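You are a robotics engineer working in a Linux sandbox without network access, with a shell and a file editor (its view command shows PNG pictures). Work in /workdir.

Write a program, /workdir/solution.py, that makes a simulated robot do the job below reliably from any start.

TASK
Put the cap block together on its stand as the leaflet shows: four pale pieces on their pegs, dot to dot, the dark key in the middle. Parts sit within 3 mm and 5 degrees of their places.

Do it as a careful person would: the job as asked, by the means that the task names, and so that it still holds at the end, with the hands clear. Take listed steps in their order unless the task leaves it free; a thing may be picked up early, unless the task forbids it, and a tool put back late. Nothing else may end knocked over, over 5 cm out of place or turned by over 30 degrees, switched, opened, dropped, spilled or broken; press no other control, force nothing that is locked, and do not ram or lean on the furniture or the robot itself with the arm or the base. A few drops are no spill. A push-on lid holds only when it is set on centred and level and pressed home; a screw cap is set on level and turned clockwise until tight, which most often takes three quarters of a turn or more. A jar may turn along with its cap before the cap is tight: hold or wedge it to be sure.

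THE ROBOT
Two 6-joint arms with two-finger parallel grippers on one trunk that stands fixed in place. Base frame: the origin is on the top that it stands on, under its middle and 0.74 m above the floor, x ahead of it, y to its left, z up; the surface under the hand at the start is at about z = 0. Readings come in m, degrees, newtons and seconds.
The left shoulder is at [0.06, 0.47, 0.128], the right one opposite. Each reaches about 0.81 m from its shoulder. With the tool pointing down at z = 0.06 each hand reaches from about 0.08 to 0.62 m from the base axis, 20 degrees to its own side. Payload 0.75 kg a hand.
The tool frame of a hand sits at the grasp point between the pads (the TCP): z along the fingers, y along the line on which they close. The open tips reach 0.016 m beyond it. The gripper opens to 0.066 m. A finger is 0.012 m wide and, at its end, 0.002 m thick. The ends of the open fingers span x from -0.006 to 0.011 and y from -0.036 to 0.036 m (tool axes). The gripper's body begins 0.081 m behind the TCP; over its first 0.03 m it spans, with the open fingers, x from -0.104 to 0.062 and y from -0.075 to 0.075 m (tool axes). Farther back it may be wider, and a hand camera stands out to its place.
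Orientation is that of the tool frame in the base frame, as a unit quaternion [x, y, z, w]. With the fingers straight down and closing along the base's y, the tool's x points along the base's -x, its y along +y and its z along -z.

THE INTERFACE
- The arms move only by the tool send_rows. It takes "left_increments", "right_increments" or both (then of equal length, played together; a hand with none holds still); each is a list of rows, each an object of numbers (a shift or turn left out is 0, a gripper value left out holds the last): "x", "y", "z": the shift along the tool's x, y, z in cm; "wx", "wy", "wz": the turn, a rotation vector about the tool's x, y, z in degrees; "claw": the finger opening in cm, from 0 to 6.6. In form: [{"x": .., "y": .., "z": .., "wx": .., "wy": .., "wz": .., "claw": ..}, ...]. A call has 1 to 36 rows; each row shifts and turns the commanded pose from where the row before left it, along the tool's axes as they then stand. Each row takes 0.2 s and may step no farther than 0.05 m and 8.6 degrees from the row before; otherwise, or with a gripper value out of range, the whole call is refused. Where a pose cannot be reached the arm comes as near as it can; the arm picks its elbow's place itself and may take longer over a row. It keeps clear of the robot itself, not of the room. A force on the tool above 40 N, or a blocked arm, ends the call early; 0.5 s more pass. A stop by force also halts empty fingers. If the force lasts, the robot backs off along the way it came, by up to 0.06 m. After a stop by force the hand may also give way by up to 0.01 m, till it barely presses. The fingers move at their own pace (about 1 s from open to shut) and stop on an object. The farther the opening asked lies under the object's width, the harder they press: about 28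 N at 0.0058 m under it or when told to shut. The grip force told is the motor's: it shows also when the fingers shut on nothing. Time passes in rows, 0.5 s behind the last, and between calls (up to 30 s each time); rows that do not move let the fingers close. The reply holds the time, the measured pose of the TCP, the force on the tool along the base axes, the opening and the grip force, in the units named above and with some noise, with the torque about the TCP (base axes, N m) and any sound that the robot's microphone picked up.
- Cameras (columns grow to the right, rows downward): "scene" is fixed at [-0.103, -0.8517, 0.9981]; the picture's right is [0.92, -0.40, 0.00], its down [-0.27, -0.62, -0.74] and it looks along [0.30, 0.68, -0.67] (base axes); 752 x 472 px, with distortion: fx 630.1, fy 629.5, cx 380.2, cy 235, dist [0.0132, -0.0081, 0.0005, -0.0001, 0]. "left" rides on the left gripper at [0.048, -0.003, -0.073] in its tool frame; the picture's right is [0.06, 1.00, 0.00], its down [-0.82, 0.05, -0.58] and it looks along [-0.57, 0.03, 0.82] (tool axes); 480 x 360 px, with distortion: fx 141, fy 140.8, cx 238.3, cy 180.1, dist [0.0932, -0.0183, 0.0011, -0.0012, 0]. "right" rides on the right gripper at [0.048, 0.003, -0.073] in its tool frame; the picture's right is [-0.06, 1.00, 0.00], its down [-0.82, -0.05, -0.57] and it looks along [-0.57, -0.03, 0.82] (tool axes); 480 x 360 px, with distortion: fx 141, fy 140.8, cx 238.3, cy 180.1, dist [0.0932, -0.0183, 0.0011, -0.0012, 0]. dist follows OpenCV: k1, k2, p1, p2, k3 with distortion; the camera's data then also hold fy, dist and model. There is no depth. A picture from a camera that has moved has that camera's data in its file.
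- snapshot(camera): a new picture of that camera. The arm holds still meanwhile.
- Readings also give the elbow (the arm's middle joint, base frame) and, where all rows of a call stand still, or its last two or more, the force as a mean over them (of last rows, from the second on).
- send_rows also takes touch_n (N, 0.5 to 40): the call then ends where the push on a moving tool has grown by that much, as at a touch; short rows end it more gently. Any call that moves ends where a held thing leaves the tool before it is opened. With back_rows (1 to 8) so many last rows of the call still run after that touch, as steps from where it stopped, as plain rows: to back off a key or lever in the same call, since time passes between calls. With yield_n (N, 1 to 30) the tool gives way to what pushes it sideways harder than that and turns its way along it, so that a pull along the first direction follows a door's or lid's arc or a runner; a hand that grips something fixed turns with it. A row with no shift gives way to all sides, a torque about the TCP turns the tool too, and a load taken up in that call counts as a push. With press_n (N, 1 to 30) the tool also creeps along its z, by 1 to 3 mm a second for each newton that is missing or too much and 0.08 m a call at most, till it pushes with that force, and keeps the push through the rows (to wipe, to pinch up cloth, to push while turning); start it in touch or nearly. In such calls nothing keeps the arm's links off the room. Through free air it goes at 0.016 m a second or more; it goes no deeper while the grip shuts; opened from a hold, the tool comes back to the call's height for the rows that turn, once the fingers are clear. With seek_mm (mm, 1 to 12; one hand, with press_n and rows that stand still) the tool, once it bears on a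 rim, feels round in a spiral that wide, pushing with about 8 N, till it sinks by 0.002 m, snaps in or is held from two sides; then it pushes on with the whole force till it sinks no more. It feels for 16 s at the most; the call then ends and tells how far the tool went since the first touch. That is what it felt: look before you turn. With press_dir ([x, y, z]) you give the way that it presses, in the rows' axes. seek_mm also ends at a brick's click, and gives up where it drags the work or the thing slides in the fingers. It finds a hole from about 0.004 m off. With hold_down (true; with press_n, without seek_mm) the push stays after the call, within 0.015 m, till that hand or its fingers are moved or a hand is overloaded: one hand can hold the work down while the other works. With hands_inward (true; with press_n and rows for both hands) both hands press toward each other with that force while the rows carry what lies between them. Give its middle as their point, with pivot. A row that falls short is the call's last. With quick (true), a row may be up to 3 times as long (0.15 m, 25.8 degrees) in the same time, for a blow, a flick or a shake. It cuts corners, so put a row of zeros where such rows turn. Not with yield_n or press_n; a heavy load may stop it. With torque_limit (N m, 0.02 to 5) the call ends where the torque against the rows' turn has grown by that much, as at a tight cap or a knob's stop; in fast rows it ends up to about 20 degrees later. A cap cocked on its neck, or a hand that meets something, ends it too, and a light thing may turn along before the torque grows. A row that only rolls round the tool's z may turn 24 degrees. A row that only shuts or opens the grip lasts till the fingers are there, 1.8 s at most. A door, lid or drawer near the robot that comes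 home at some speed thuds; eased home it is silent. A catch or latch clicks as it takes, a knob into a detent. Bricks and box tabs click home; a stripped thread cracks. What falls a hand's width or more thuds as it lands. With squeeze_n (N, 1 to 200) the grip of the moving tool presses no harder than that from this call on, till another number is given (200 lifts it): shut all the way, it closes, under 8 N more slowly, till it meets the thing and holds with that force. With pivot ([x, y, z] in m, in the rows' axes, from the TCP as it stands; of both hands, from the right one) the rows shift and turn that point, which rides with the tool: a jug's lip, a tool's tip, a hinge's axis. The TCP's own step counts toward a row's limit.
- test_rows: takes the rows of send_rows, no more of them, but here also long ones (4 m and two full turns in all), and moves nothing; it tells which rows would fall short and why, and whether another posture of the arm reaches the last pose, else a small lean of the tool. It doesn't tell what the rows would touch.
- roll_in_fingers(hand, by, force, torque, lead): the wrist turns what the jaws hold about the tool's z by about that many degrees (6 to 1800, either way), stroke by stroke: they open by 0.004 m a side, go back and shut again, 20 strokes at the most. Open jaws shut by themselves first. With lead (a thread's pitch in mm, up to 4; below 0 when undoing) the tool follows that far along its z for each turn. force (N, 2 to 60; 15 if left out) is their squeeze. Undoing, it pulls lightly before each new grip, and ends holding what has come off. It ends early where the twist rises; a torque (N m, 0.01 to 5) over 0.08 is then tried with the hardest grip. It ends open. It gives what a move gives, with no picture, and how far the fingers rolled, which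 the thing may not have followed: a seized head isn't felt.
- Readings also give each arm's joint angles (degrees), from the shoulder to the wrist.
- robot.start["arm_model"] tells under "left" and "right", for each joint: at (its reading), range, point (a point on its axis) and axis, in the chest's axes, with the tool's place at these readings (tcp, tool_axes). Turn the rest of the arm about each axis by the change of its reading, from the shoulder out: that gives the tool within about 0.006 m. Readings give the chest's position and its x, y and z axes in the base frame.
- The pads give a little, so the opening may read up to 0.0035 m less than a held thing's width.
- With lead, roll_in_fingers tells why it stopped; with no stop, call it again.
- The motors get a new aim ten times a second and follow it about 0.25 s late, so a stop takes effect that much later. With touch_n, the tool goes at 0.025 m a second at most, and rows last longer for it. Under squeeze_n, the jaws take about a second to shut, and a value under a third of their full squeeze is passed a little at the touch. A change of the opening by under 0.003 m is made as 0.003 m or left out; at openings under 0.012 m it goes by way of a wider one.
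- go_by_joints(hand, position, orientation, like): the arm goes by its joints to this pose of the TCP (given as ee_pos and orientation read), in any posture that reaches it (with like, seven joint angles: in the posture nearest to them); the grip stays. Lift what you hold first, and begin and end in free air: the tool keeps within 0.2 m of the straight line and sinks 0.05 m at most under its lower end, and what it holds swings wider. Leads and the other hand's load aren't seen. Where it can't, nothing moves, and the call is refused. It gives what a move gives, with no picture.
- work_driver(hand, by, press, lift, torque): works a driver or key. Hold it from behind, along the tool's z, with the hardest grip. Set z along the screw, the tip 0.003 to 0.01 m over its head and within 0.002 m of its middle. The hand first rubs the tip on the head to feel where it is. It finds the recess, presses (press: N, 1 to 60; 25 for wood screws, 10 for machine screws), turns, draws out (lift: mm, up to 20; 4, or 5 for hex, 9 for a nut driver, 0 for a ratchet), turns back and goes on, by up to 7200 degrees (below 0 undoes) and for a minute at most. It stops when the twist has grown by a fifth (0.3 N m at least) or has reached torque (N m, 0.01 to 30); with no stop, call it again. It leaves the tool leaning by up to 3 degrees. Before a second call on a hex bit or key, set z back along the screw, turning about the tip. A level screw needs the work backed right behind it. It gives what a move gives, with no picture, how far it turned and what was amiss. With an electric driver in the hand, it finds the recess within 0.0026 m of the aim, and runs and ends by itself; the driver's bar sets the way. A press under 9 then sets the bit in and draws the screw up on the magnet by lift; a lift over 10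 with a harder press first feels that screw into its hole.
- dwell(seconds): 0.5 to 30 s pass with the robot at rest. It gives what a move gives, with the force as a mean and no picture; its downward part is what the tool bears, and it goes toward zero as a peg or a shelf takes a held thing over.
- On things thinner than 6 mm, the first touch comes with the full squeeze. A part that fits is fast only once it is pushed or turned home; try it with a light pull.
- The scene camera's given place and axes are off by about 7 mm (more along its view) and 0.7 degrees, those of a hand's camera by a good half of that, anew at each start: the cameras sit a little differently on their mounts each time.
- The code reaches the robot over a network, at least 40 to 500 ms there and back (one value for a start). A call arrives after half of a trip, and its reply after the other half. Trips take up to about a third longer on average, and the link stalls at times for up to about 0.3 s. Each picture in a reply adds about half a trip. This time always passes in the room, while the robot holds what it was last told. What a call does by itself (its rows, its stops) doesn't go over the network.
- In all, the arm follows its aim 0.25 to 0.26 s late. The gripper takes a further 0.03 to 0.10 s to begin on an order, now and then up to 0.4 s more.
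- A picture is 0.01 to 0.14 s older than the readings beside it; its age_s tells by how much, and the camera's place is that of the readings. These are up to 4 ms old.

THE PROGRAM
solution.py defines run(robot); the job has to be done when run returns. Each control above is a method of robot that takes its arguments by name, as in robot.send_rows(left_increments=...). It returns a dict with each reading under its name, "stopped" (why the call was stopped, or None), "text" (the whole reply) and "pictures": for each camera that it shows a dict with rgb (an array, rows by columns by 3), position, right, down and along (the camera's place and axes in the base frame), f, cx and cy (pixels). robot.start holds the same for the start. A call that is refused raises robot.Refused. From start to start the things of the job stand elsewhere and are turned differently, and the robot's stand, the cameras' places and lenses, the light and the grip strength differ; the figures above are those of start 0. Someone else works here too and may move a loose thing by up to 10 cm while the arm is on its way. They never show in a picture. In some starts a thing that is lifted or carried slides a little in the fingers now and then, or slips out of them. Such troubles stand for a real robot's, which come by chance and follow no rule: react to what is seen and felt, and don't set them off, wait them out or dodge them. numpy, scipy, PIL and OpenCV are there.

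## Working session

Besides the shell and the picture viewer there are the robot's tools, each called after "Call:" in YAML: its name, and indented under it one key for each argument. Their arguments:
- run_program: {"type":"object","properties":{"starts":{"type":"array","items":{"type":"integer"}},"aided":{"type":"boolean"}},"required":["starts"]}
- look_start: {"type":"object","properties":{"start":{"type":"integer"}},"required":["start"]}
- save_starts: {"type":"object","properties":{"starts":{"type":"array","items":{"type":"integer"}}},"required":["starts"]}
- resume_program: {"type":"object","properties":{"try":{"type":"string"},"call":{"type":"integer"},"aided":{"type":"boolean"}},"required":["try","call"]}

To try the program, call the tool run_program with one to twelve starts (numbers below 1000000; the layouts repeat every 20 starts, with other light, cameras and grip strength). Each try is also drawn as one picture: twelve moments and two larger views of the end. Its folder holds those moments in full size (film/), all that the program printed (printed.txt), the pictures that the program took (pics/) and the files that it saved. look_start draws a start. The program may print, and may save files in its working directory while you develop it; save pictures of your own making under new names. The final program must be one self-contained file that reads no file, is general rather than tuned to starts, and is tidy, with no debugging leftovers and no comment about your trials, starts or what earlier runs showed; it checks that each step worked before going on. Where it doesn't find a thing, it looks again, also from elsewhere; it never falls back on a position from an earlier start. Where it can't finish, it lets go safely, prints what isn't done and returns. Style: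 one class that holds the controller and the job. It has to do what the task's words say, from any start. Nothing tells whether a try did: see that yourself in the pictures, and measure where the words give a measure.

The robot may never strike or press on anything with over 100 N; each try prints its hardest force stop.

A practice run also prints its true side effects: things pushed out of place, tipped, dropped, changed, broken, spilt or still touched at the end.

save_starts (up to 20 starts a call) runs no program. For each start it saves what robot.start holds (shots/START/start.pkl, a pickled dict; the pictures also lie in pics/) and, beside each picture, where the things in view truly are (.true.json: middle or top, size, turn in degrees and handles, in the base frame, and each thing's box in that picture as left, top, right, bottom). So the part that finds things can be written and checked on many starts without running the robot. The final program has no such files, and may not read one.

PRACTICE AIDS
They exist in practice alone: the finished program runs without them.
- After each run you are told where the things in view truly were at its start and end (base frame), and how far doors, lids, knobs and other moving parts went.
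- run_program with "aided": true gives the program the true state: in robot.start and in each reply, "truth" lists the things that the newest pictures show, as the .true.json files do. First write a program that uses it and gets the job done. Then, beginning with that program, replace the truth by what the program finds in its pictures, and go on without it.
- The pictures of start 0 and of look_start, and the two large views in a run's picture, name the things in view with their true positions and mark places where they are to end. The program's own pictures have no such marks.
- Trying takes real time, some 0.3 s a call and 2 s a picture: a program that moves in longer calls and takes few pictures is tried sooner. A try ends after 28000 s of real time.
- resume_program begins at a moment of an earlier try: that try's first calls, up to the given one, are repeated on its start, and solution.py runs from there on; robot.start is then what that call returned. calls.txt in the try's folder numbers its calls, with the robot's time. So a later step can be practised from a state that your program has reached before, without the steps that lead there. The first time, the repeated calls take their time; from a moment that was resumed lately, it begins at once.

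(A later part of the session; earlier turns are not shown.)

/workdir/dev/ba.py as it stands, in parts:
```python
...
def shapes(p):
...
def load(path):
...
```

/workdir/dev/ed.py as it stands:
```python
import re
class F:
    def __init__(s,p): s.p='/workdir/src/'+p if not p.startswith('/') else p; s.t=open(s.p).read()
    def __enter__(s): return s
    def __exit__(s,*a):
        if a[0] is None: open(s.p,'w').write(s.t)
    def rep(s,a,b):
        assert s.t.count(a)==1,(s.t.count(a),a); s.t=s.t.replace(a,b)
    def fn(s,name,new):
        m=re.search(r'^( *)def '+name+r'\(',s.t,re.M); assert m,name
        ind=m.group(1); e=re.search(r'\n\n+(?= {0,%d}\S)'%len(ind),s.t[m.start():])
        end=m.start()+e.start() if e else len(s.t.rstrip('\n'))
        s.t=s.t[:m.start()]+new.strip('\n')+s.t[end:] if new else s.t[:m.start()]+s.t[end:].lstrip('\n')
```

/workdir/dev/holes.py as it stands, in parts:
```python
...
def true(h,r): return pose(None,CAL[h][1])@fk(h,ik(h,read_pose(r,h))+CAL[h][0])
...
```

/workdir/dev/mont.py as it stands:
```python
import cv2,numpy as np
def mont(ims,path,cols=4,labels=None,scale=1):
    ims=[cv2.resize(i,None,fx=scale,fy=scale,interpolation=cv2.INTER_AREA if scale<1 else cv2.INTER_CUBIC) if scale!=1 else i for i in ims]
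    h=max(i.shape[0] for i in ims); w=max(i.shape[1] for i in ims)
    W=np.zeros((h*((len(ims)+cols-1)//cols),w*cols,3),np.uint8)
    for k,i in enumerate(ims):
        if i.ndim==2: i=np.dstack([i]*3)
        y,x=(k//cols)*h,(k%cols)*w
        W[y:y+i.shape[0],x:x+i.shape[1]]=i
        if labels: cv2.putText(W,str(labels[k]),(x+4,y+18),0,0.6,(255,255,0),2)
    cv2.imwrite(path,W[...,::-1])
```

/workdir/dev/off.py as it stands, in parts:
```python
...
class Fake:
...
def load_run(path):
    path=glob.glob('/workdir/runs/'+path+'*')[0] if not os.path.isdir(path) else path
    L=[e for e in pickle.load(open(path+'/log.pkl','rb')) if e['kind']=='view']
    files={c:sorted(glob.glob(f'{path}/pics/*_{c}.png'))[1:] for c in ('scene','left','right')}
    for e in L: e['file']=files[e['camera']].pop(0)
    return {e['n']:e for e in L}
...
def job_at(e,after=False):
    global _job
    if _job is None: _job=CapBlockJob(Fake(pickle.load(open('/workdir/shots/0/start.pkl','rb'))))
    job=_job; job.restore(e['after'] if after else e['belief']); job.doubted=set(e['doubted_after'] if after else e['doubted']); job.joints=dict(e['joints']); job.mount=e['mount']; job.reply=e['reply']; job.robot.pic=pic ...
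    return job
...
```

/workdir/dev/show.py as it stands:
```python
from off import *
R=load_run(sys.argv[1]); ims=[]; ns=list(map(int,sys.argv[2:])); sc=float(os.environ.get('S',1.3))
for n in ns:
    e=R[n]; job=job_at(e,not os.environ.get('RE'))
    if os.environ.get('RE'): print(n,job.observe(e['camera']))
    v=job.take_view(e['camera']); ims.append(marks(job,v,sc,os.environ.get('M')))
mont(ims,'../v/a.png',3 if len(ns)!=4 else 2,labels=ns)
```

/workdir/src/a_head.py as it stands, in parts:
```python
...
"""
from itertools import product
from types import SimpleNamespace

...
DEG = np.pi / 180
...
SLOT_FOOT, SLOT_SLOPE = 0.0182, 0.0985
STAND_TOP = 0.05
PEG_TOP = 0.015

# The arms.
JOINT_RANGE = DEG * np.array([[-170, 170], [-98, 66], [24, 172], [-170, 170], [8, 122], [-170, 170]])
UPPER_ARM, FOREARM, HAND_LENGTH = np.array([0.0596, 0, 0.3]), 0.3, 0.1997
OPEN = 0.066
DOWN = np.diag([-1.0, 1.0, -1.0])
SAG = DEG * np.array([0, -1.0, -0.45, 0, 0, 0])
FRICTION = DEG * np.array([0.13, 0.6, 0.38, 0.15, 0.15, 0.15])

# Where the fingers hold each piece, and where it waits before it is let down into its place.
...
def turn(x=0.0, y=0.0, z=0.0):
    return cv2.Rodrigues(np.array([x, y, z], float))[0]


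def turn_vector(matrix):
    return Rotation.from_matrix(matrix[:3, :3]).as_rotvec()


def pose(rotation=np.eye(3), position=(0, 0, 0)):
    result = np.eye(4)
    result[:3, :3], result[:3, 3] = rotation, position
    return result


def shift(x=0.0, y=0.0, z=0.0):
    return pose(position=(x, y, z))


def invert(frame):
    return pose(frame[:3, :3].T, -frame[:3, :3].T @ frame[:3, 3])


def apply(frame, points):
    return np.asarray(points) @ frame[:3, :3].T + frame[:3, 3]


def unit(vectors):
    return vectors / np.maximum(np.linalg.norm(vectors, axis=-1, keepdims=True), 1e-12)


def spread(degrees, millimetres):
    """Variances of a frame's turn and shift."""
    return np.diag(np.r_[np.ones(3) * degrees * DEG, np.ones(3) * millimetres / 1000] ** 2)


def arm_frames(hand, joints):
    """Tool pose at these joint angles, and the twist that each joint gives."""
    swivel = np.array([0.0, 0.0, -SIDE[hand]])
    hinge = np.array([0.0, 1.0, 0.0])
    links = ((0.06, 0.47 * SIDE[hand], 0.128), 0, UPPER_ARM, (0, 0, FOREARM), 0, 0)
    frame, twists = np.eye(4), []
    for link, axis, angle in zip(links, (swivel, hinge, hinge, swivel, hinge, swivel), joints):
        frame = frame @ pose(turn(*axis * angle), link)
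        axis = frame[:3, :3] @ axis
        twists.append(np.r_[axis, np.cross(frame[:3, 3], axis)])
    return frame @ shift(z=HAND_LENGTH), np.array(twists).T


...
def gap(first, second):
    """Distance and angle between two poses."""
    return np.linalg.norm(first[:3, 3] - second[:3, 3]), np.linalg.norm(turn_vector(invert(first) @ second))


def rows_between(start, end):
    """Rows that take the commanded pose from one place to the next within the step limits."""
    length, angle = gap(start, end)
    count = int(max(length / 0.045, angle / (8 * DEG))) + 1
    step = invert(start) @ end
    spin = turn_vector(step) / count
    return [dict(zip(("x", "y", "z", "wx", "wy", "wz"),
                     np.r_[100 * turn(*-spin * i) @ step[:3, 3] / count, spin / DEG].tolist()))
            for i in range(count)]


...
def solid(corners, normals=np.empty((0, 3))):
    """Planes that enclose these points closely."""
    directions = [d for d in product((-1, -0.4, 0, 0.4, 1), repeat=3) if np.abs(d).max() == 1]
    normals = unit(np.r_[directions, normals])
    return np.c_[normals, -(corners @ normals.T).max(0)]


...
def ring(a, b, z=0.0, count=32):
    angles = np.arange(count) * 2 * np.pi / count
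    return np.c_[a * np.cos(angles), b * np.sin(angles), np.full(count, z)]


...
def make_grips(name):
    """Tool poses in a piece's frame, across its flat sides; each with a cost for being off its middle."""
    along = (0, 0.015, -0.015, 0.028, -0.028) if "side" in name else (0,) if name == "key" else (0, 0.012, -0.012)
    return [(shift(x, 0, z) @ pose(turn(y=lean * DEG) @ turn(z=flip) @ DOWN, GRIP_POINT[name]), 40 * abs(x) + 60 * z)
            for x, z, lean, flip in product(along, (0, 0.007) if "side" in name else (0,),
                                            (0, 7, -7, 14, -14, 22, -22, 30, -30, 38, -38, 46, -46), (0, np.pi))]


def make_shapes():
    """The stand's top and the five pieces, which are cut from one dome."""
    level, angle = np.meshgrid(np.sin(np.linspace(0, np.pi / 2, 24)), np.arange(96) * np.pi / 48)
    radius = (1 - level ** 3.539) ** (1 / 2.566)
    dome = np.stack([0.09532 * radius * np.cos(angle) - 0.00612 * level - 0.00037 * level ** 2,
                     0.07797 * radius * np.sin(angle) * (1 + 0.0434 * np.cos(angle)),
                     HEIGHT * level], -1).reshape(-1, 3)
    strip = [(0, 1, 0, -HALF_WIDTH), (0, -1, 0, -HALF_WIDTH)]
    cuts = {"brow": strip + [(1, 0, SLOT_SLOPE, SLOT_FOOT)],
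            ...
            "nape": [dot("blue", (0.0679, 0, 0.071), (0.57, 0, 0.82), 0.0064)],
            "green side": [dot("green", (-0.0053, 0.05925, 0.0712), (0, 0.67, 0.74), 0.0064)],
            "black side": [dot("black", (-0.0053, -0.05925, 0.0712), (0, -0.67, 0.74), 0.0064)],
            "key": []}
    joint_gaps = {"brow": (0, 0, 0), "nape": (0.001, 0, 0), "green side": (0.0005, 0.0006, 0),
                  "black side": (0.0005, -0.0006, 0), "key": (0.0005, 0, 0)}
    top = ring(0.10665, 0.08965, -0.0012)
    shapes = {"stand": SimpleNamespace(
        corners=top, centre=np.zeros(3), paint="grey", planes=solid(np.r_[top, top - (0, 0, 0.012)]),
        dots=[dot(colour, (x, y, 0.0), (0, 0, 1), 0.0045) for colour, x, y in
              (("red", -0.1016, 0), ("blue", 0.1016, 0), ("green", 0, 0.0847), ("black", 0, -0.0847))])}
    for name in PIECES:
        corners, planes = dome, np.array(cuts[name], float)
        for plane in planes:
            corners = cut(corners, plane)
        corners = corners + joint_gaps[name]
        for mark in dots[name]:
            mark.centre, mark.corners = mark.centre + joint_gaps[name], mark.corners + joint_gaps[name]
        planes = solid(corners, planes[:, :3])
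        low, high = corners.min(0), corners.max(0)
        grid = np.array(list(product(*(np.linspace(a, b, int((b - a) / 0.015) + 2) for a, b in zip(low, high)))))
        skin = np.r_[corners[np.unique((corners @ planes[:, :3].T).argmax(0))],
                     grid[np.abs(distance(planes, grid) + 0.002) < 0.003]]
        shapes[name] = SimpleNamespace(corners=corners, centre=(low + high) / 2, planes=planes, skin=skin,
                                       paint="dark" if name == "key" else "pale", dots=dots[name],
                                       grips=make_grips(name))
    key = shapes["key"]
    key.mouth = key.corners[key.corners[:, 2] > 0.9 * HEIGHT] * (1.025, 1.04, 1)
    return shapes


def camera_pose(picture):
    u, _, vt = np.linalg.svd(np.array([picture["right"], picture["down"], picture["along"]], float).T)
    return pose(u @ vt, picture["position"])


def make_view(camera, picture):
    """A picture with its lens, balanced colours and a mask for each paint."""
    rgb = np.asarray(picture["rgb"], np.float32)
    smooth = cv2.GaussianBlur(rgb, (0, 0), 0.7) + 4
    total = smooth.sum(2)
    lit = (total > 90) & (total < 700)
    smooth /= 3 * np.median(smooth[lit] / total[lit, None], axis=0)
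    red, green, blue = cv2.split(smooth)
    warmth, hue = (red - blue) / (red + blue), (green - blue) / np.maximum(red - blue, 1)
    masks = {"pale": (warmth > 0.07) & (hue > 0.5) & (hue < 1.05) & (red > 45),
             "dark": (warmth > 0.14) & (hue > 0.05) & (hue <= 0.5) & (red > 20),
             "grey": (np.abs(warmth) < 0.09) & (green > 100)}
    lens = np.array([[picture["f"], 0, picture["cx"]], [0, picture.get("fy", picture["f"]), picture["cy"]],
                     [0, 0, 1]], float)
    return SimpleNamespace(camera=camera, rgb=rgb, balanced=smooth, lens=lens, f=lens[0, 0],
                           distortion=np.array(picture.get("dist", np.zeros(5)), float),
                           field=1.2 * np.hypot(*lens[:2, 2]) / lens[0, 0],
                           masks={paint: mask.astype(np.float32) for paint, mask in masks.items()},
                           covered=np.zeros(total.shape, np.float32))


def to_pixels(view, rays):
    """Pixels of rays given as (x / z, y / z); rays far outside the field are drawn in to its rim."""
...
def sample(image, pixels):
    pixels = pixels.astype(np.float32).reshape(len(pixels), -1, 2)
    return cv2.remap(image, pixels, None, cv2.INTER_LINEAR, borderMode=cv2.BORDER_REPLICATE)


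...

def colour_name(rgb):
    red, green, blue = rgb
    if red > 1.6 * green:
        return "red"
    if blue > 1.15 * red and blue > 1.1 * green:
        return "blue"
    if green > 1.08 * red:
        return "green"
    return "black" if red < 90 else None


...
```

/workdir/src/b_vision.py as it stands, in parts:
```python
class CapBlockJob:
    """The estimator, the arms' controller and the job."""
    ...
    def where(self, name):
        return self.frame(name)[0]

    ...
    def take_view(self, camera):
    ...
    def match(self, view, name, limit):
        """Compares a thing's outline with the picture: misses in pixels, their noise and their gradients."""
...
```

```bash
cd /workdir/runs; grep -E "refit (green|brow|nape|black)" -A1 009_start21/printed.txt | cut -c1-200 | tail -40; grep -B3 -A3 "left the tool" 009_start2[25]/calls.txt | cut -c1-250 | head -40; cd ../dev; python3 - <<'EOF'
from off import *
sh=make_shapes()
for s in range(20):
    T=json.load(open(glob.glob(f'../shots/{s}/pics/*scene.true.json')[0]))['things']
    allT={}
    for f in glob.glob(f'../shots/{s}/pics/*.true.json'):
        for t in json.load(open(f))['things']: allT[(t['name'],tuple(t['centre']))]=t
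    L=[t for t in allT.values() if 'leaflet' in t['name']]
    if not L: print(s,'no leaflet'); continue
    L=L[0]; W=pose(turn(z=(L['yaw']+90)*DEG),L['centre'][:2]+[0]); out=[]
    for t in allT.values():
        if t is L: continue
        c=apply(invert(W),t['centre']); out.append((round(float(np.hypot(max(abs(c[0])-.0965,0),max(abs(c[1])-.21,0))),3),t['name'][:4]))
    print(s,L['centre'],L['yaw'],L['size'],sorted(out)[:2])
EOF
```

```text
  refit brow True 13 20
  keyev 62.2 100
--
  refit brow True 14 18
  refit nape True 48 69
  keyev 69.8 100
--
  refit nape True 51 61
  keyev 80.3 100
--
  refit nape True 13 19
  keyev 90.5 100
--
  refit green side True 16 18
  refit key True 28 32
--
  refit green side True 27 37
 #164 see left {'st': '28/43', 'gr': '28/37', 'bl': '128/128'} ['bl', 'gr', 'st'] 
--
  refit black side True 179 183
 #177 see right {'st': '24/30', 'br': '7/7', 'gr': '1/1', 'bl': '94/185'} ['bl', 'st'] grip [  0.81 -49.57  50.69] [-3.18  0.25  1.4 ] w0.0497 
--
  refit brow False 9 19
  refit green side True 38 46
 #192 see right {'st': '10/51', 'br': '9/19', 'na': '18/18', 'gr': '38/46', 'bl': '72/72'} ['bl', 'gr', 'na'] 
--
  refit green side True 30 43
  keyev 181.8 0
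--
  refit green side True 32 46
  keyev 221.7 0
--
  refit green side False 16 41
  keyev 275.4 0
--
  refit green side True 30 30
  keyev 372.0 0
--
  refit green side True 36 49
 #228 see left {'st': '41/57', 'gr': '33/49', 'ke': '117/119'} ['gr', 'ke', 'st'] grip [-0.62 -0.01 79.71] [ 0.06 -0.19  0.03] w0.0482 
0 [0.65, -0.102, 0.133] -90.0 [0.42, 0.193, 0.265] [(0.112, 'side'), (0.142, 'bloc')]
1 [0.692, 0.081, 0.133] -91.0 [0.42, 0.193, 0.265] [(0.055, 'bloc'), (0.181, 'side')]
2 [0.524, 0.09, 0.133] -94.0 [0.42, 0.193, 0.265] [(0.139, 'side'), (0.185, 'bloc')]
3 [0.672, 0.122, 0.133] -93.0 [0.42, 0.193, 0.265] [(0.107, 'side'), (0.149, 'bloc')]
4 [0.515, -0.077, 0.133] -94.0 [0.42, 0.193, 0.265] [(0.09, 'bloc'), (0.091, 'nape')]
5 [0.626, -0.205, 0.133] -90.0 [0.42, 0.193, 0.265] [(0.099, 'side'), (0.236, 'bloc')]
6 [0.522, 0.058, 0.133] -96.0 [0.42, 0.193, 0.265] [(0.109, 'side'), (0.144, 'side')]
7 [0.579, -0.008, 0.133] -88.0 [0.42, 0.193, 0.265] [(0.055, 'bloc'), (0.187, 'side')]
8 [0.633, -0.068, 0.133] -94.0 [0.42, 0.193, 0.265] [(0.143, 'bloc'), (0.169, 'nape')]
9 [0.685, 0.011, 0.133] -93.0 [0.42, 0.193, 0.265] [(0.169, 'side'), (0.248, 'nape')]
10 [0.627, -0.035, 0.133] -88.0 [0.42, 0.193, 0.265] [(0.115, 'bloc'), (0.158, 'side')]
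11 [0.627, 0.071, 0.133] -89.0 [0.42, 0.193, 0.265] [(0.069, 'side'), (0.109, 'side')]
12 [0.559, -0.111, 0.133] -88.0 [0.42, 0.193, 0.265] [(0.09, 'side'), (0.094, 'bloc')]
13 [0.63, -0.014, 0.133] -100.0 [0.42, 0.193, 0.265] [(0.148, 'side'), (0.185, 'bloc')]
14 [0.668, 0.113, 0.133] -100.0 [0.42, 0.193, 0.265] [(0.153, 'side'), (0.168, 'bloc')]
15 [0.671, -0.084, 0.133] -95.0 [0.42, 0.193, 0.265] [(0.139, 'bloc'), (0.202, 'side')]
16 [0.575, -0.108, 0.133] -95.0 [0.42, 0.193, 0.265] [(0.075, 'bloc'), (0.132, 'side')]
17 [0.612, 0.025, 0.133] -90.0 [0.42, 0.193, 0.265] [(0.129, 'side'), (0.152, 'bloc')]
18 [0.569, -0.021, 0.133] -93.0 [0.42, 0.193, 0.265] [(0.075, 'bloc'), (0.175, 'side')]
19 [0.565, 0.01, 0.133] -90.0 [0.42, 0.193, 0.265] [(0.132, 'bloc'), (0.205, 'nape')]
```

View /workdir/runs/009_start24/film.png

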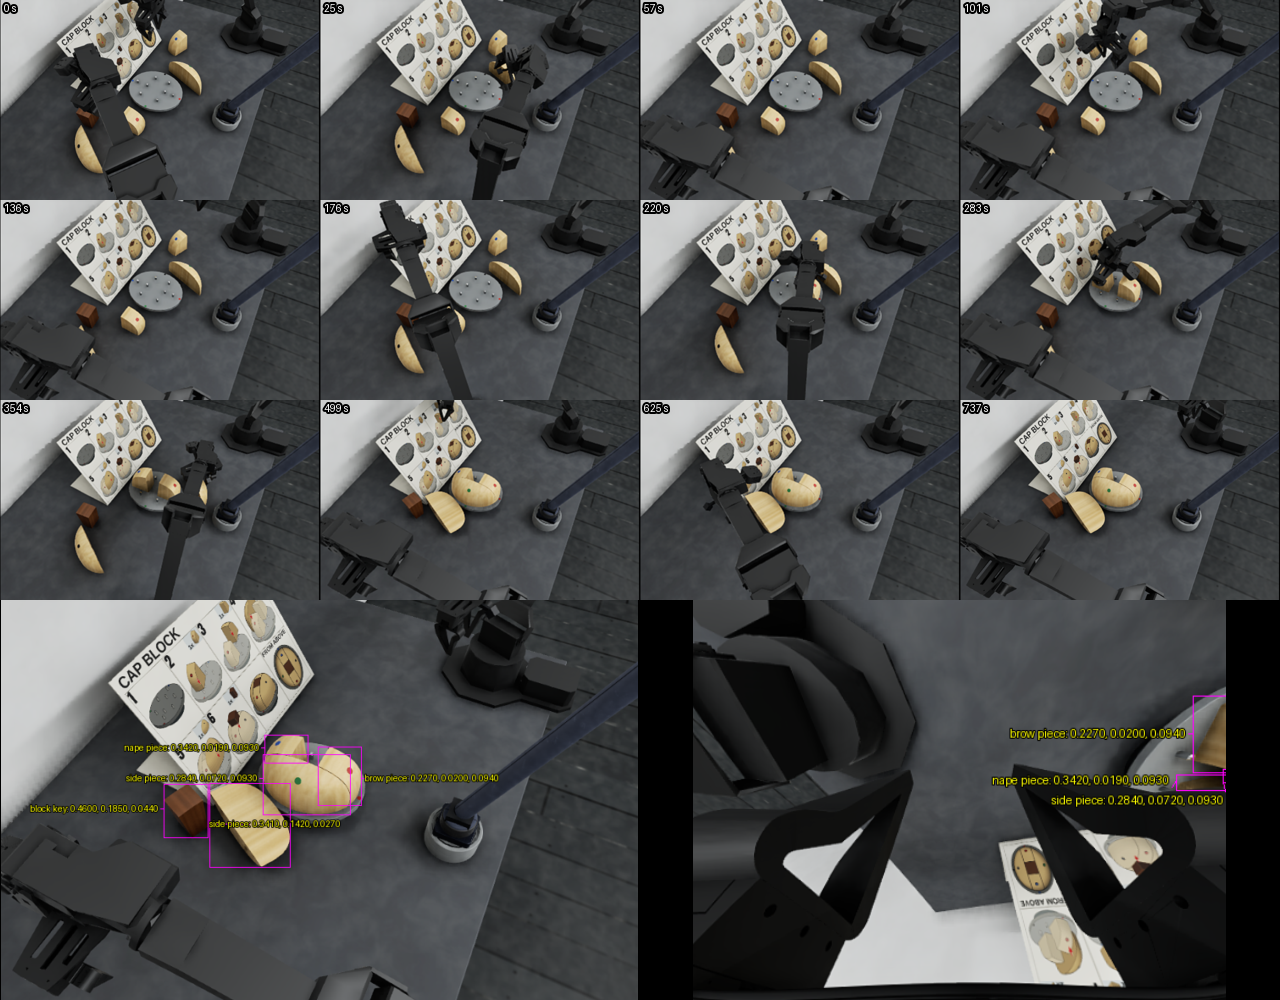

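```bash
cd /workdir/dev; export OMP_NUM_THREADS=1; grep -E "refit green" -A2 ../runs/009_start21/printed.txt | grep see | cut -c1-120; N=$(grep -E "refit green" -A2 ../runs/009_start21/printed.txt | grep see | sed 's/ *#\([0-9]*\).*/\1/' | tail -6 | tr '\n' ' '); M=pale python3 show.py 009_start21 $N
```

```text
 #164 see left {'st': '28/43', 'gr': '28/37', 'bl': '128/128'} ['bl', 'gr', 'st'] 
 #192 see right {'st': '10/51', 'br': '9/19', 'na': '18/18', 'gr': '38/46', 'bl': '72/72'} ['bl', 'gr', 'na'] 
 #218 see left {'st': '26/62', 'br': '7/7', 'gr': '33/43', 'ke': '81/81'} ['gr', 'ke'] 
 #220 see left {'st': '34/56', 'gr': '30/45', 'ke': '89/89'} ['gr', 'ke', 'st'] 
 #222 see left {'st': '42/49', 'gr': '15/41', 'ke': '98/100'} ['ke', 'st'] 
 #224 see left {'st': '39/39', 'gr': '2/28', 'ke': '113/119'} ['gr', 'ke', 'st'] 
 #228 see left {'st': '41/57', 'gr': '33/49', 'ke': '117/119'} ['gr', 'ke', 'st'] grip [-0.62 -0.01 79.71] [ 0.06 -0.19 
```

View /workdir/v/a.png

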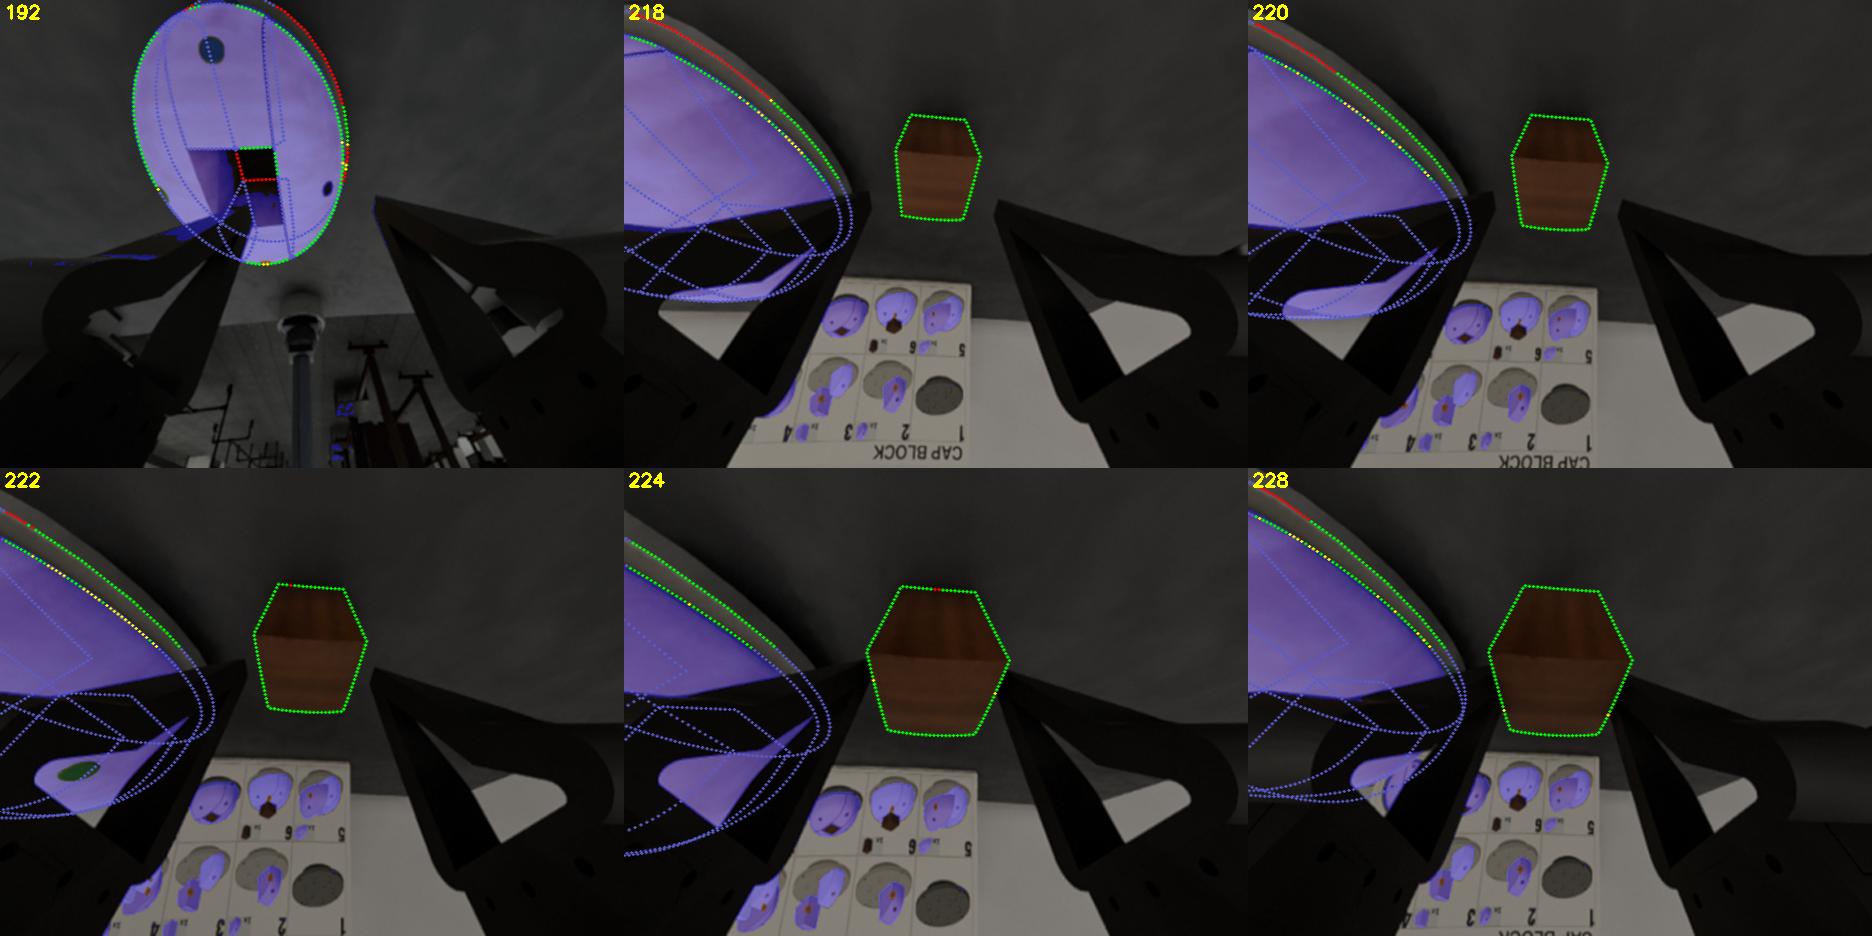

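```bash
cd /workdir/dev; export OMP_NUM_THREADS=1; cat > t12.py <<'EOF'
from off import *
sh=make_shapes()
N=6000;i=np.arange(N);z=1-2*(i+.5)/N;ph=i*2.399963;D=np.c_[np.sqrt(1-z*z)*np.cos(ph),np.sqrt(1-z*z)*np.sin(ph),z]
from scipy.spatial import cKDTree
nb=cKDTree(D).query(D,12)[1]
for n in PIECES:
    V=sh[n].corners;H=ConvexHull(V);c0=V.mean(0);T=V[H.simplices]-c0
    vol=np.abs(np.linalg.det(T))/6;com=c0+(T.sum(1)/4*vol[:,None]).sum(0)/vol.sum()
    h=((V-com)@D.T).max(0);nx=nb[np.arange(N),h[nb].argmin(1)]
    for _ in range(12): nx=nx[nx]
    print(n,com,vol.sum()*1e6,len(V))
    for k in np.unique(nx): print('   down',D[k].round(2),'h',round(h[k]*1000,1),'basin',round((nx==k).mean(),3))
EOF
python3 t12.py; grep -E "drive l|drive r" ../runs/009_start23/printed.txt | sed -n 14,30p | cut -c1-150
```

```text
brow [-0.0557 -0.      0.038 ] 270.10924313572536 411
   down [-0.89  0.04  0.46] h 39.7 basin 0.151
   down [-0.93  0.    0.37] h 39.6 basin 0.014
   down [-0.96 -0.03  0.27] h 39.6 basin 0.101
   down [1.   0.02 0.09] h 34.4 basin 0.155
   down [0.8  0.59 0.07] h 41.9 basin 0.009
   down [-0.    1.    0.02] h 25.7 basin 0.222
   down [ 0.01 -1.    0.  ] h 25.0 basin 0.217
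   down [ 0.69  0.   -0.72] h 53.4 basin 0.006
   down [-0.   -0.58 -0.81] h 45.3 basin 0.007
   down [-0.    0.55 -0.84] h 45.3 basin 0.006
   down [-0.02  0.01 -1.  ] h 38.8 basin 0.112
nape [0.0546 0.     0.036 ] 245.10321664648242 326
   down [ 0.88 -0.    0.47] h 35.5 basin 0.271
   down [-0.99 -0.01  0.11] h 32.7 basin 0.166
   down [-0.78 -0.63  0.08] h 40.3 basin 0.009
   down [ 0.01 -1.    0.  ] h 25.0 basin 0.208
   down [ 0.03  1.   -0.  ] h 25.8 basin 0.207
   down [-0.   -0.58 -0.81] h 43.7 basin 0.006
   down [-0.    0.55 -0.84] h 43.6 basin 0.01
   down [-0.02  0.01 -1.  ] h 36.7 basin 0.123
green side [-0.0005  0.0456  0.0351] 472.2860199350813 806
   down [-0.03  0.98  0.18] h 31.4 basin 0.52
   down [ 0.01 -1.    0.  ] h 21.5 basin 0.284
   down [-0.   -0.79 -0.61] h 37.7 basin 0.038
   down [-0.   -0.58 -0.81] h 40.8 basin 0.024
   down [ 0.   -0.35 -0.94] h 40.1 basin 0.004
   down [ 0.   -0.17 -0.99] h 38.3 basin 0.015
   down [-0.02  0.01 -1.  ] h 36.3 basin 0.115
black side [-0.0005 -0.0456  0.0351] 472.2860199350812 806
   down [-0.01 -0.98  0.17] h 31.4 basin 0.52
   down [-0.    1.    0.02] h 21.7 basin 0.31
   down [ 0.    0.7  -0.71] h 39.6 basin 0.013
   down [-0.    0.55 -0.84] h 40.7 basin 0.013
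   down [ 0.    0.41 -0.91] h 40.7 basin 0.016
   down [-0.01  0.05 -1.  ] h 36.6 basin 0.128
key [0.0004 0.     0.046 ] 188.6079328479429 320
   down [0.02 0.   1.  ] h 41.2 basin 0.089
   down [ 0.01 -1.    0.  ] h 25.0 basin 0.186
   down [ 0.03  1.   -0.  ] h 25.3 basin 0.176
   down [-0.53  0.85 -0.05] h 32.7 basin 0.014
   down [-0.64  0.77 -0.06] h 33.3 basin 0.008
   down [ 0.6  -0.79 -0.06] h 33.3 basin 0.01
   down [ 0.7  -0.71 -0.07] h 33.3 basin 0.014
   down [ 0.79 -0.61 -0.08] h 32.7 basin 0.015
   down [-1.   -0.01 -0.09] h 22.8 basin 0.231
   down [ 0.99 -0.04 -0.09] h 23.4 basin 0.199
   down [ 0.38 -0.   -0.93] h 49.4 basin 0.005
   down [-0.31 -0.   -0.95] h 49.3 basin 0.006
   down [-0.02  0.01 -1.  ] h 46.5 basin 0.046
  #31 t106 drive l   at [273.58 205.72 109.42] miss [ 1.61  0.71 -0.47] [ 0.15 -0.12 -0.16] F[1. 0. 2.]  
  #33 t109 drive l   at [271.74 204.46  80.3 ] miss [-0.19 -0.52 -0.24] [-0.05  0.02 -0.24] F[ 0. -0.  1.]  
  #35 t112 drive l   at [271.41 203.74  46.51] miss [-0.54 -1.29 -0.54] [-0.08  0.38  0.15] F[1. 0. 2.]  
  #39 t118 drive l   at [271.48 204.59  75.38] miss [ 0.12  0.38 -0.91] [0.04 0.12 0.32] F[ 1. -1. -4.]  
  #41 t122 drive l   at [274.4   22.39 135.55] miss [ 0.47  0.97 -0.62] [ 0.15 -0.07 -0.23] F[-3.  5. -2.]  brow blk [ 0.52  1.1  39.38] [ 0.15 -0.07 
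  #43 t125 drive l   at [273.94  21.27 123.62] miss [ 0.13  0.09 -2.63] [0.23 0.07 0.06] F[ 1. -2.  1.]  brow blk [ 0.08  0.27 27.37] [0.23 0.07 0.06]
  #45 t127 drive l   at [273.87  21.69 117.24] miss [ 0.02  0.61 -0.12] [0.08 0.1  0.07] F[ 0. -2.  0.]  brow blk [-0.06  0.68 20.88] [0.08 0.1  0.07]
  #47 t129 drive l T at [274.43  21.56 103.04] miss [0.56 0.53 0.59] [ 0.01 -0.01  0.21] F[ 0. -0.  1.]  brow blk [0.57 0.53 6.59] [ 0.01 -0.01  0.21]
  #48 t130 drive l T at [274.34  21.48  96.74] miss [0.47 0.45 1.29] [ 0.01 -0.01  0.21] F[ 0. -1.  6.]  brow blk [0.48 0.45 0.29] [ 0.01 -0.01  0.21]
  #50 t132 drive l T at [274.17  21.41  96.65] miss [ 0.48 -0.17 -0.43] [0.11 0.08 0.06] F[1. 1. 3.]  brow blk [0.24 0.43 0.14] [-0.01  0.05  0.24]
  #52 t138 drive l   at [274.67  21.41 181.44] miss [ 0.16 -0.    0.59] [-0.11 -0.12 -0.08] F[-1.  5. -2.]  
  #54 t145 drive l   at [276.39 470.7  303.93] miss [-3.61  0.7   3.93] [ 0.13 -0.93  0.44] F[ 3. -0.  3.]  
  #56 t155 drive r   at [ 299.86 -214.37  126.73] miss [-1.43  0.84 -1.74] [-0.37  0.39  0.11] F[-0.  1.  3.]  
  #58 t157 drive r   at [ 304.72 -207.78  107.01] miss [ 0.59 -0.38 -1.09] [-0.    0.22  0.22] F[0. 0. 2.]  
  #60 t159 drive r   at [ 308.46 -196.11   79.05] miss [ 0.48  0.44 -0.55] [-0.29 -0.09 -0.14] F[0. 0. 1.]  
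  #62 t162 drive r   at [ 313.07 -184.41   46.97] miss [ 0.71 -0.29 -0.05] [-0.12 -0.09 -0.06] F[-0.  1.  2.]  
  #66 t166 drive r   at [ 312.9  -184.61   75.29] miss [-0.6  -0.13 -0.77] [ 0.   -0.17 -0.02] F[ 1.  1. -4.]  
```

```bash
cd /workdir/dev; export OMP_NUM_THREADS=1; cat > t13.py <<'EOF'
from off import *
ims=[]
for s in (0,2,4,6,12,19):
    st=pickle.load(open(f'../shots/{s}/start.pkl','rb')); job=CapBlockJob(Fake(st)); pic=st['pictures']['scene']; v=make_view('scene',pic)
    L=[t for t in json.load(open(glob.glob(f'../shots/{s}/pics/*scene.true.json')[0]))['things'] if 'leaflet' in t['name']][0]
    W=pose(turn(z=(L['yaw']+90)*DEG),L['centre'][:2]+[0]); I=invert(camera_pose(pic))@W
    im=v.rgb.astype(np.uint8).copy()
    for P,c in (([(-.0965,-.21,0),(-.0965,.21,0),(.0375,.21,.265),(.0375,-.21,.265)],(255,0,0)),([(-.0965,-.21,0),(-.0965,.21,0),(.0965,.21,0),(.0965,-.21,0)],(0,255,0))):
        q=apply(I,P); cv2.polylines(im,[np.int32(to_pixels(v,q[:,:2]/q[:,2:]))],True,c,1)
    ims.append(im)
mont(ims,'../v/a.png',2)
EOF
python3 t13.py
```

```text
(no output)
```

View /workdir/v/a.png

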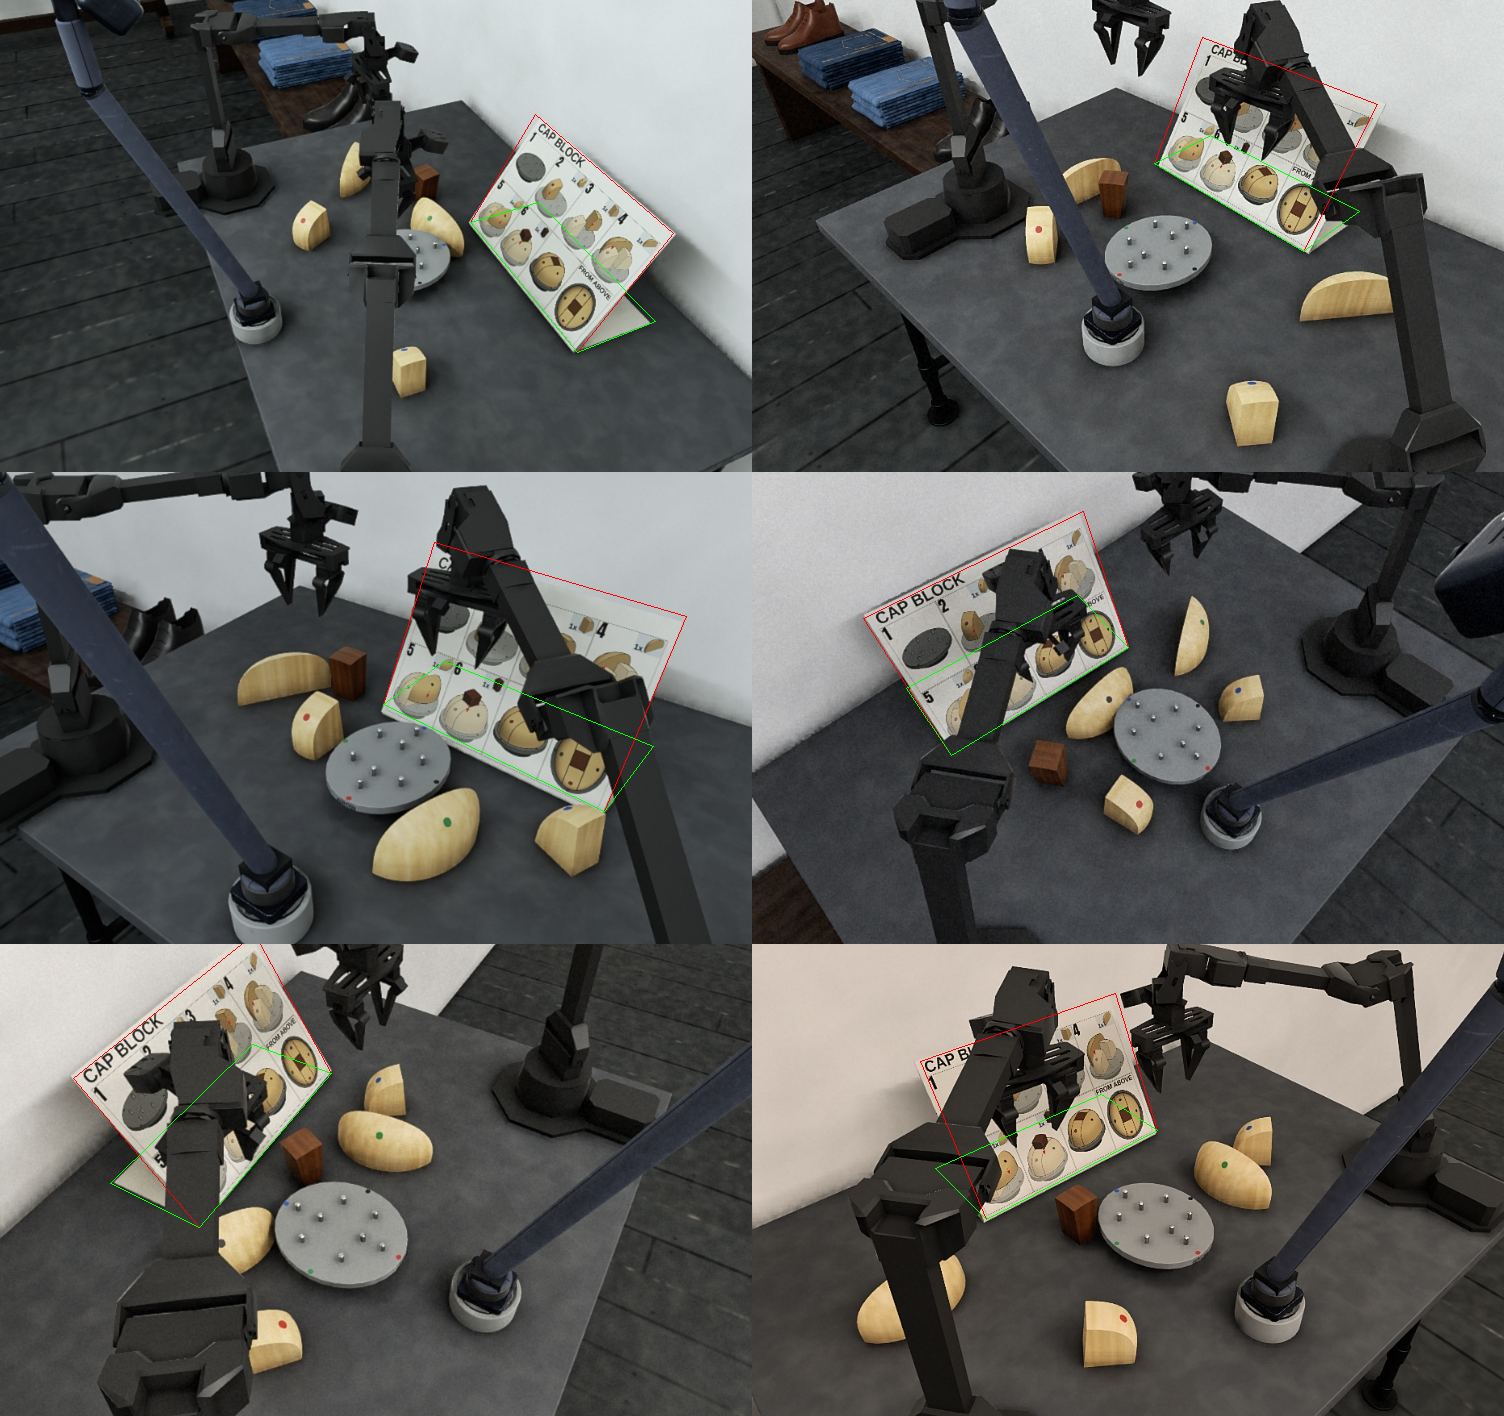

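```bash
cd /workdir; cp -r src src_v1; cd src; PYTHONPATH=../dev python3 - <<'EOF'
from ed import F
with F('a_head.py') as f:
    f.rep('''from itertools import product
from types''','''import heapq
from functools import lru_cache
from itertools import product
from types''')
    f.rep('''PEG_TOP = 0.015
''','''PEG_TOP = 0.015
LEAFLET = np.array([(x, y, z) for x, z in ((0, 0), (0.134, 0.265), (0.193, 0)) for y in (-0.21, 0.21)])

# The directions in a piece's frame that can point down after it has fallen over.
FALLEN = {"brow": [(0, 1, 0), (0, -1, 0), (1, 0, SLOT_SLOPE), (-0.93, 0, 0.37)],
          "nape": [(0, 1, 0), (0, -1, 0), (-1, 0, SLOT_SLOPE), (0.88, 0, 0.47)],
          "green side": [(0, -1, 0), (0, 0.98, 0.18)],
          "black side": [(0, 1, 0), (0, -0.98, 0.18)],
          "key": [(0, 1, 0), (1, 0, -SLOT_SLOPE), (0.02, 0, 1)]}
''')
    f.rep('''DOWN = np.diag([-1.0, 1.0, -1.0])
''','''UP = np.array([0.0, 0.0, 1.0])
DOWN = np.diag([-1.0, 1.0, -1.0])
''')
    f.rep('''FRICTION = DEG''','''FRICTION = DEG''')
    f.rep('''def arm_frames(hand, joints):''','''def on_table(degrees, millimetres):
    """Variances of a thing that can only turn and slide on the table."""
    return spread(np.array([0.02, 0.02, degrees]), np.array([millimetres, millimetres, 0.1]))


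def about(point, vector):
    """A turn about an axis through a point."""
    return pose(turn(*vector), point) @ shift(*-np.asarray(point))


def tilt(place):
    return np.arccos(np.clip(place[2, 2], -1, 1))


def arm_frames(hand, joints):''')
    f.rep('''def rows_between(start, end):''','''def sweep(first, second):
    """About how far the hand's outermost points move between two poses."""
    length, angle = gap(first, second)
    return max(length, 0.12 * angle)


def rows_between(start, end):''')
    f.rep('''def make_shapes():''','''def laid(shape, down):
    """Pose of a piece that rests on the table at the origin, with this direction of it pointing down."""
    down = unit(np.array(down, float))
    rotation = turn(*unit(np.cross(UP, down)) * np.arccos(-down[2]))
    return pose(rotation, np.r_[-(rotation @ shape.centre)[:2], -(shape.corners @ rotation[2]).min()])


def make_shapes():''')
    f.rep('''        corners=top, centre=np.zeros(3), paint="grey", planes=solid(np.r_[top, top - (0, 0, 0.012)]),
''','''        corners=top, centre=np.zeros(3), paint="grey", planes=solid(np.r_[top, top - (0, 0, 0.012)]),
        bulk=solid(np.r_[top, top - (0, 0, STAND_TOP), ring(0.085, 0.065, PEG_TOP)]), upright=shift(z=STAND_TOP),
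''')
    f.rep('''        shapes[name] = SimpleNamespace(corners=corners, centre=(low + high) / 2, planes=planes, skin=skin,
                                       paint="dark" if name == "key" else "pale", dots=dots[name],
                                       grips=make_grips(name))
''','''        shape = shapes[name] = SimpleNamespace(
            corners=corners, centre=(low + high) / 2, planes=planes, skin=skin, dots=dots[name],
            paint="dark" if name == "key" else "pale", grips=make_grips(name))
        shape.upright, shape.fallen = laid(shape, -UP), [laid(shape, down) for down in FALLEN[name]]
''')
    f.rep('''             "grey": (np.abs(warmth) < 0.09) & (green > 100)}
''','''             "grey": (np.abs(warmth) < 0.09) & (green > 100),
             "white": (np.abs(warmth) < 0.09) & (green > 150)}
''')
    f.rep('''def colour_name(rgb):''','''def find_leaflet(view, camera):
    """The leaflet's pose: where its face has a white border, pale drawings inside and the table round its foot."""
    def on_face(points):
        return np.array([LEAFLET[2] * (up, 0, up) + (0, y, 0) for y, up in points])

    across, ends = np.linspace(-0.2, 0.2, 9), (-0.2, 0.2)
    terms = ((on_face([*product(across, [0.02]), *product(ends, (0.1, 0.2, 0.3, 0.5))]), "white", 1),
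             (on_face(product(across[1:-1], (0.15, 0.25, 0.6))), "pale", 1),
             (np.array([*product([-0.012], across, [0]), *product((0, 0.02, 0.04), (-0.225, 0.225), [0])]), "white", -1))
    spots = np.array(list(product(np.arange(0.3, 0.75, 0.006), np.arange(-0.35, 0.35, 0.012), [0])))
    found = []
    for yaw in np.arange(-21, 22, 3) * DEG:
        score = 0
        for points, paint, weight in terms:
            local = apply(invert(camera), spots[:, None] + points @ turn(z=yaw).T)
            score += weight * sample(view.masks[paint], to_pixels(view, local[..., :2] / local[..., 2:])).mean(1)
        found.append((score.max(), yaw, score.argmax()))
    score, yaw, index = max(found)
    return pose(turn(z=yaw), spots[index]) if score > 0.4 else None


def colour_name(rgb):''')
EOF
cd ../dev; export OMP_NUM_THREADS=1; cat > t13.py <<'EOF'
from off import *
for s in range(20):
    st=pickle.load(open(f'../shots/{s}/start.pkl','rb')); pic=st['pictures']['scene']; v=make_view('scene',pic)
    L=[t for t in json.load(open(glob.glob(f'../shots/{s}/pics/*scene.true.json')[0]))['things'] if 'leaflet' in t['name']][0]
    W=pose(turn(z=(L['yaw']+90)*DEG),L['centre'][:2]+[0])@shift(-.0965)
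    t=time.time(); P=find_leaflet(v,camera_pose(pic))
    print(s,None if P is None else ((P-W)[:2,3].round(3),round(turn_vector(invert(W)@P)[2]/DEG)),round(time.time()-t,2))
EOF
python3 t13.py
```

```text
0 (array([ 0.005, -0.02 ]), 0) 0.3
1 (array([0.004, 0.011]), 4) 0.31
2 (array([ 0.004, -0.027]), 1) 0.3
3 (array([ 0.018, -0.021]), 0) 0.33
4 (array([-0.011, -0.028]), 1) 0.31
5 (array([0.005, 0.023]), 0) 0.31
6 (array([-0.  , -0.01]), 3) 0.33
7 (array([ 0.021, -0.051]), 4) 0.31
8 (array([ 0.009, -0.037]), -2) 0.33
9 (array([0.023, 0.018]), -3) 0.32
10 (array([ 0.015, -0.036]), -11) 0.32
11 (array([ 0.045, -0.023]), 2) 0.32
12 (array([-0.001,  0.004]), 1) 0.3
13 (array([ 0.005, -0.005]), 1) 0.29
14 (array([-0.009,  0.012]), 1) 0.34
15 (array([ 0.007, -0.01 ]), -1) 0.33
16 (array([ 0.019, -0.01 ]), 2) 0.32
17 (array([ 0.025, -0.195]), 0) 0.34
18 (array([-0.011, -0.022]), 0) 0.33
19 (array([-0.006, -0.012]), 6) 0.34
```

```bash
cd /workdir/dev; export OMP_NUM_THREADS=1; cat > t14.py <<'EOF'
from off import *
for s in range(21,27):
    R=load_run(f'009_start{s}'); out=[]
    for n,e in R.items():
        job=job_at(e,True); v=job.take_view(e['camera'])
        if e['camera']=='scene':
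            L=[t for t in json.load(open(glob.glob(f'../shots/{s%20}/pics/*scene.true.json')[0]))['things'] if 'leaflet' in t['name']][0]
            W=pose(turn(z=(L['yaw']+90)*DEG),L['centre'][:2]+[0])@shift(-.0965); P=find_leaflet(v,list(R.values())[15]['after'][0]['scene camera'])
            print('leaflet',None if P is None else ((P-W)[:2,3].round(3),round(turn_vector(invert(W)@P)[2]/DEG)))
        if 'stand' not in job.value: continue
        a=job.match(v,'stand',3)
        if a.tested<15: continue
        r,g,b=cv2.split(v.balanced); w=(r-b)/(r+b)
        v.masks['grey']=np.float32(1.5*np.log(np.clip(np.where(np.abs(w)<0.2,g,50),35,150)))
        c=job.match(v,'stand',3)
        ma,mc=a.misses[0],c.misses[0]
        out.append((a.hits,c.hits,a.tested,len(ma),len(mc),a.share>.5,c.share>.5))
    print(s,np.sum(out,0),len(out))
EOF
python3 t14.py
```

```text
leaflet (array([ 0.01 , -0.013]), 1)
21 [3009 2904 3756 3148 3139   47   43] 66
leaflet (array([-0.002,  0.021]), -2)
22 [3079 3228 3629 3201 3471   44   48] 50
leaflet (array([0.   , 0.003]), 0)
23 [2252 2505 3673 2371 2831   29   38] 68
leaflet (array([0.001, 0.008]), 1)
24 [3939 4084 5140 4326 4544   61   64] 85
leaflet (array([ 0.011, -0.001]), 3)
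25 [2938 3003 4062 3106 3361   41   40] 68
leaflet (array([0.006, 0.014]), 0)
26 [2459 2507 2701 2554 2618   33   34] 34
```

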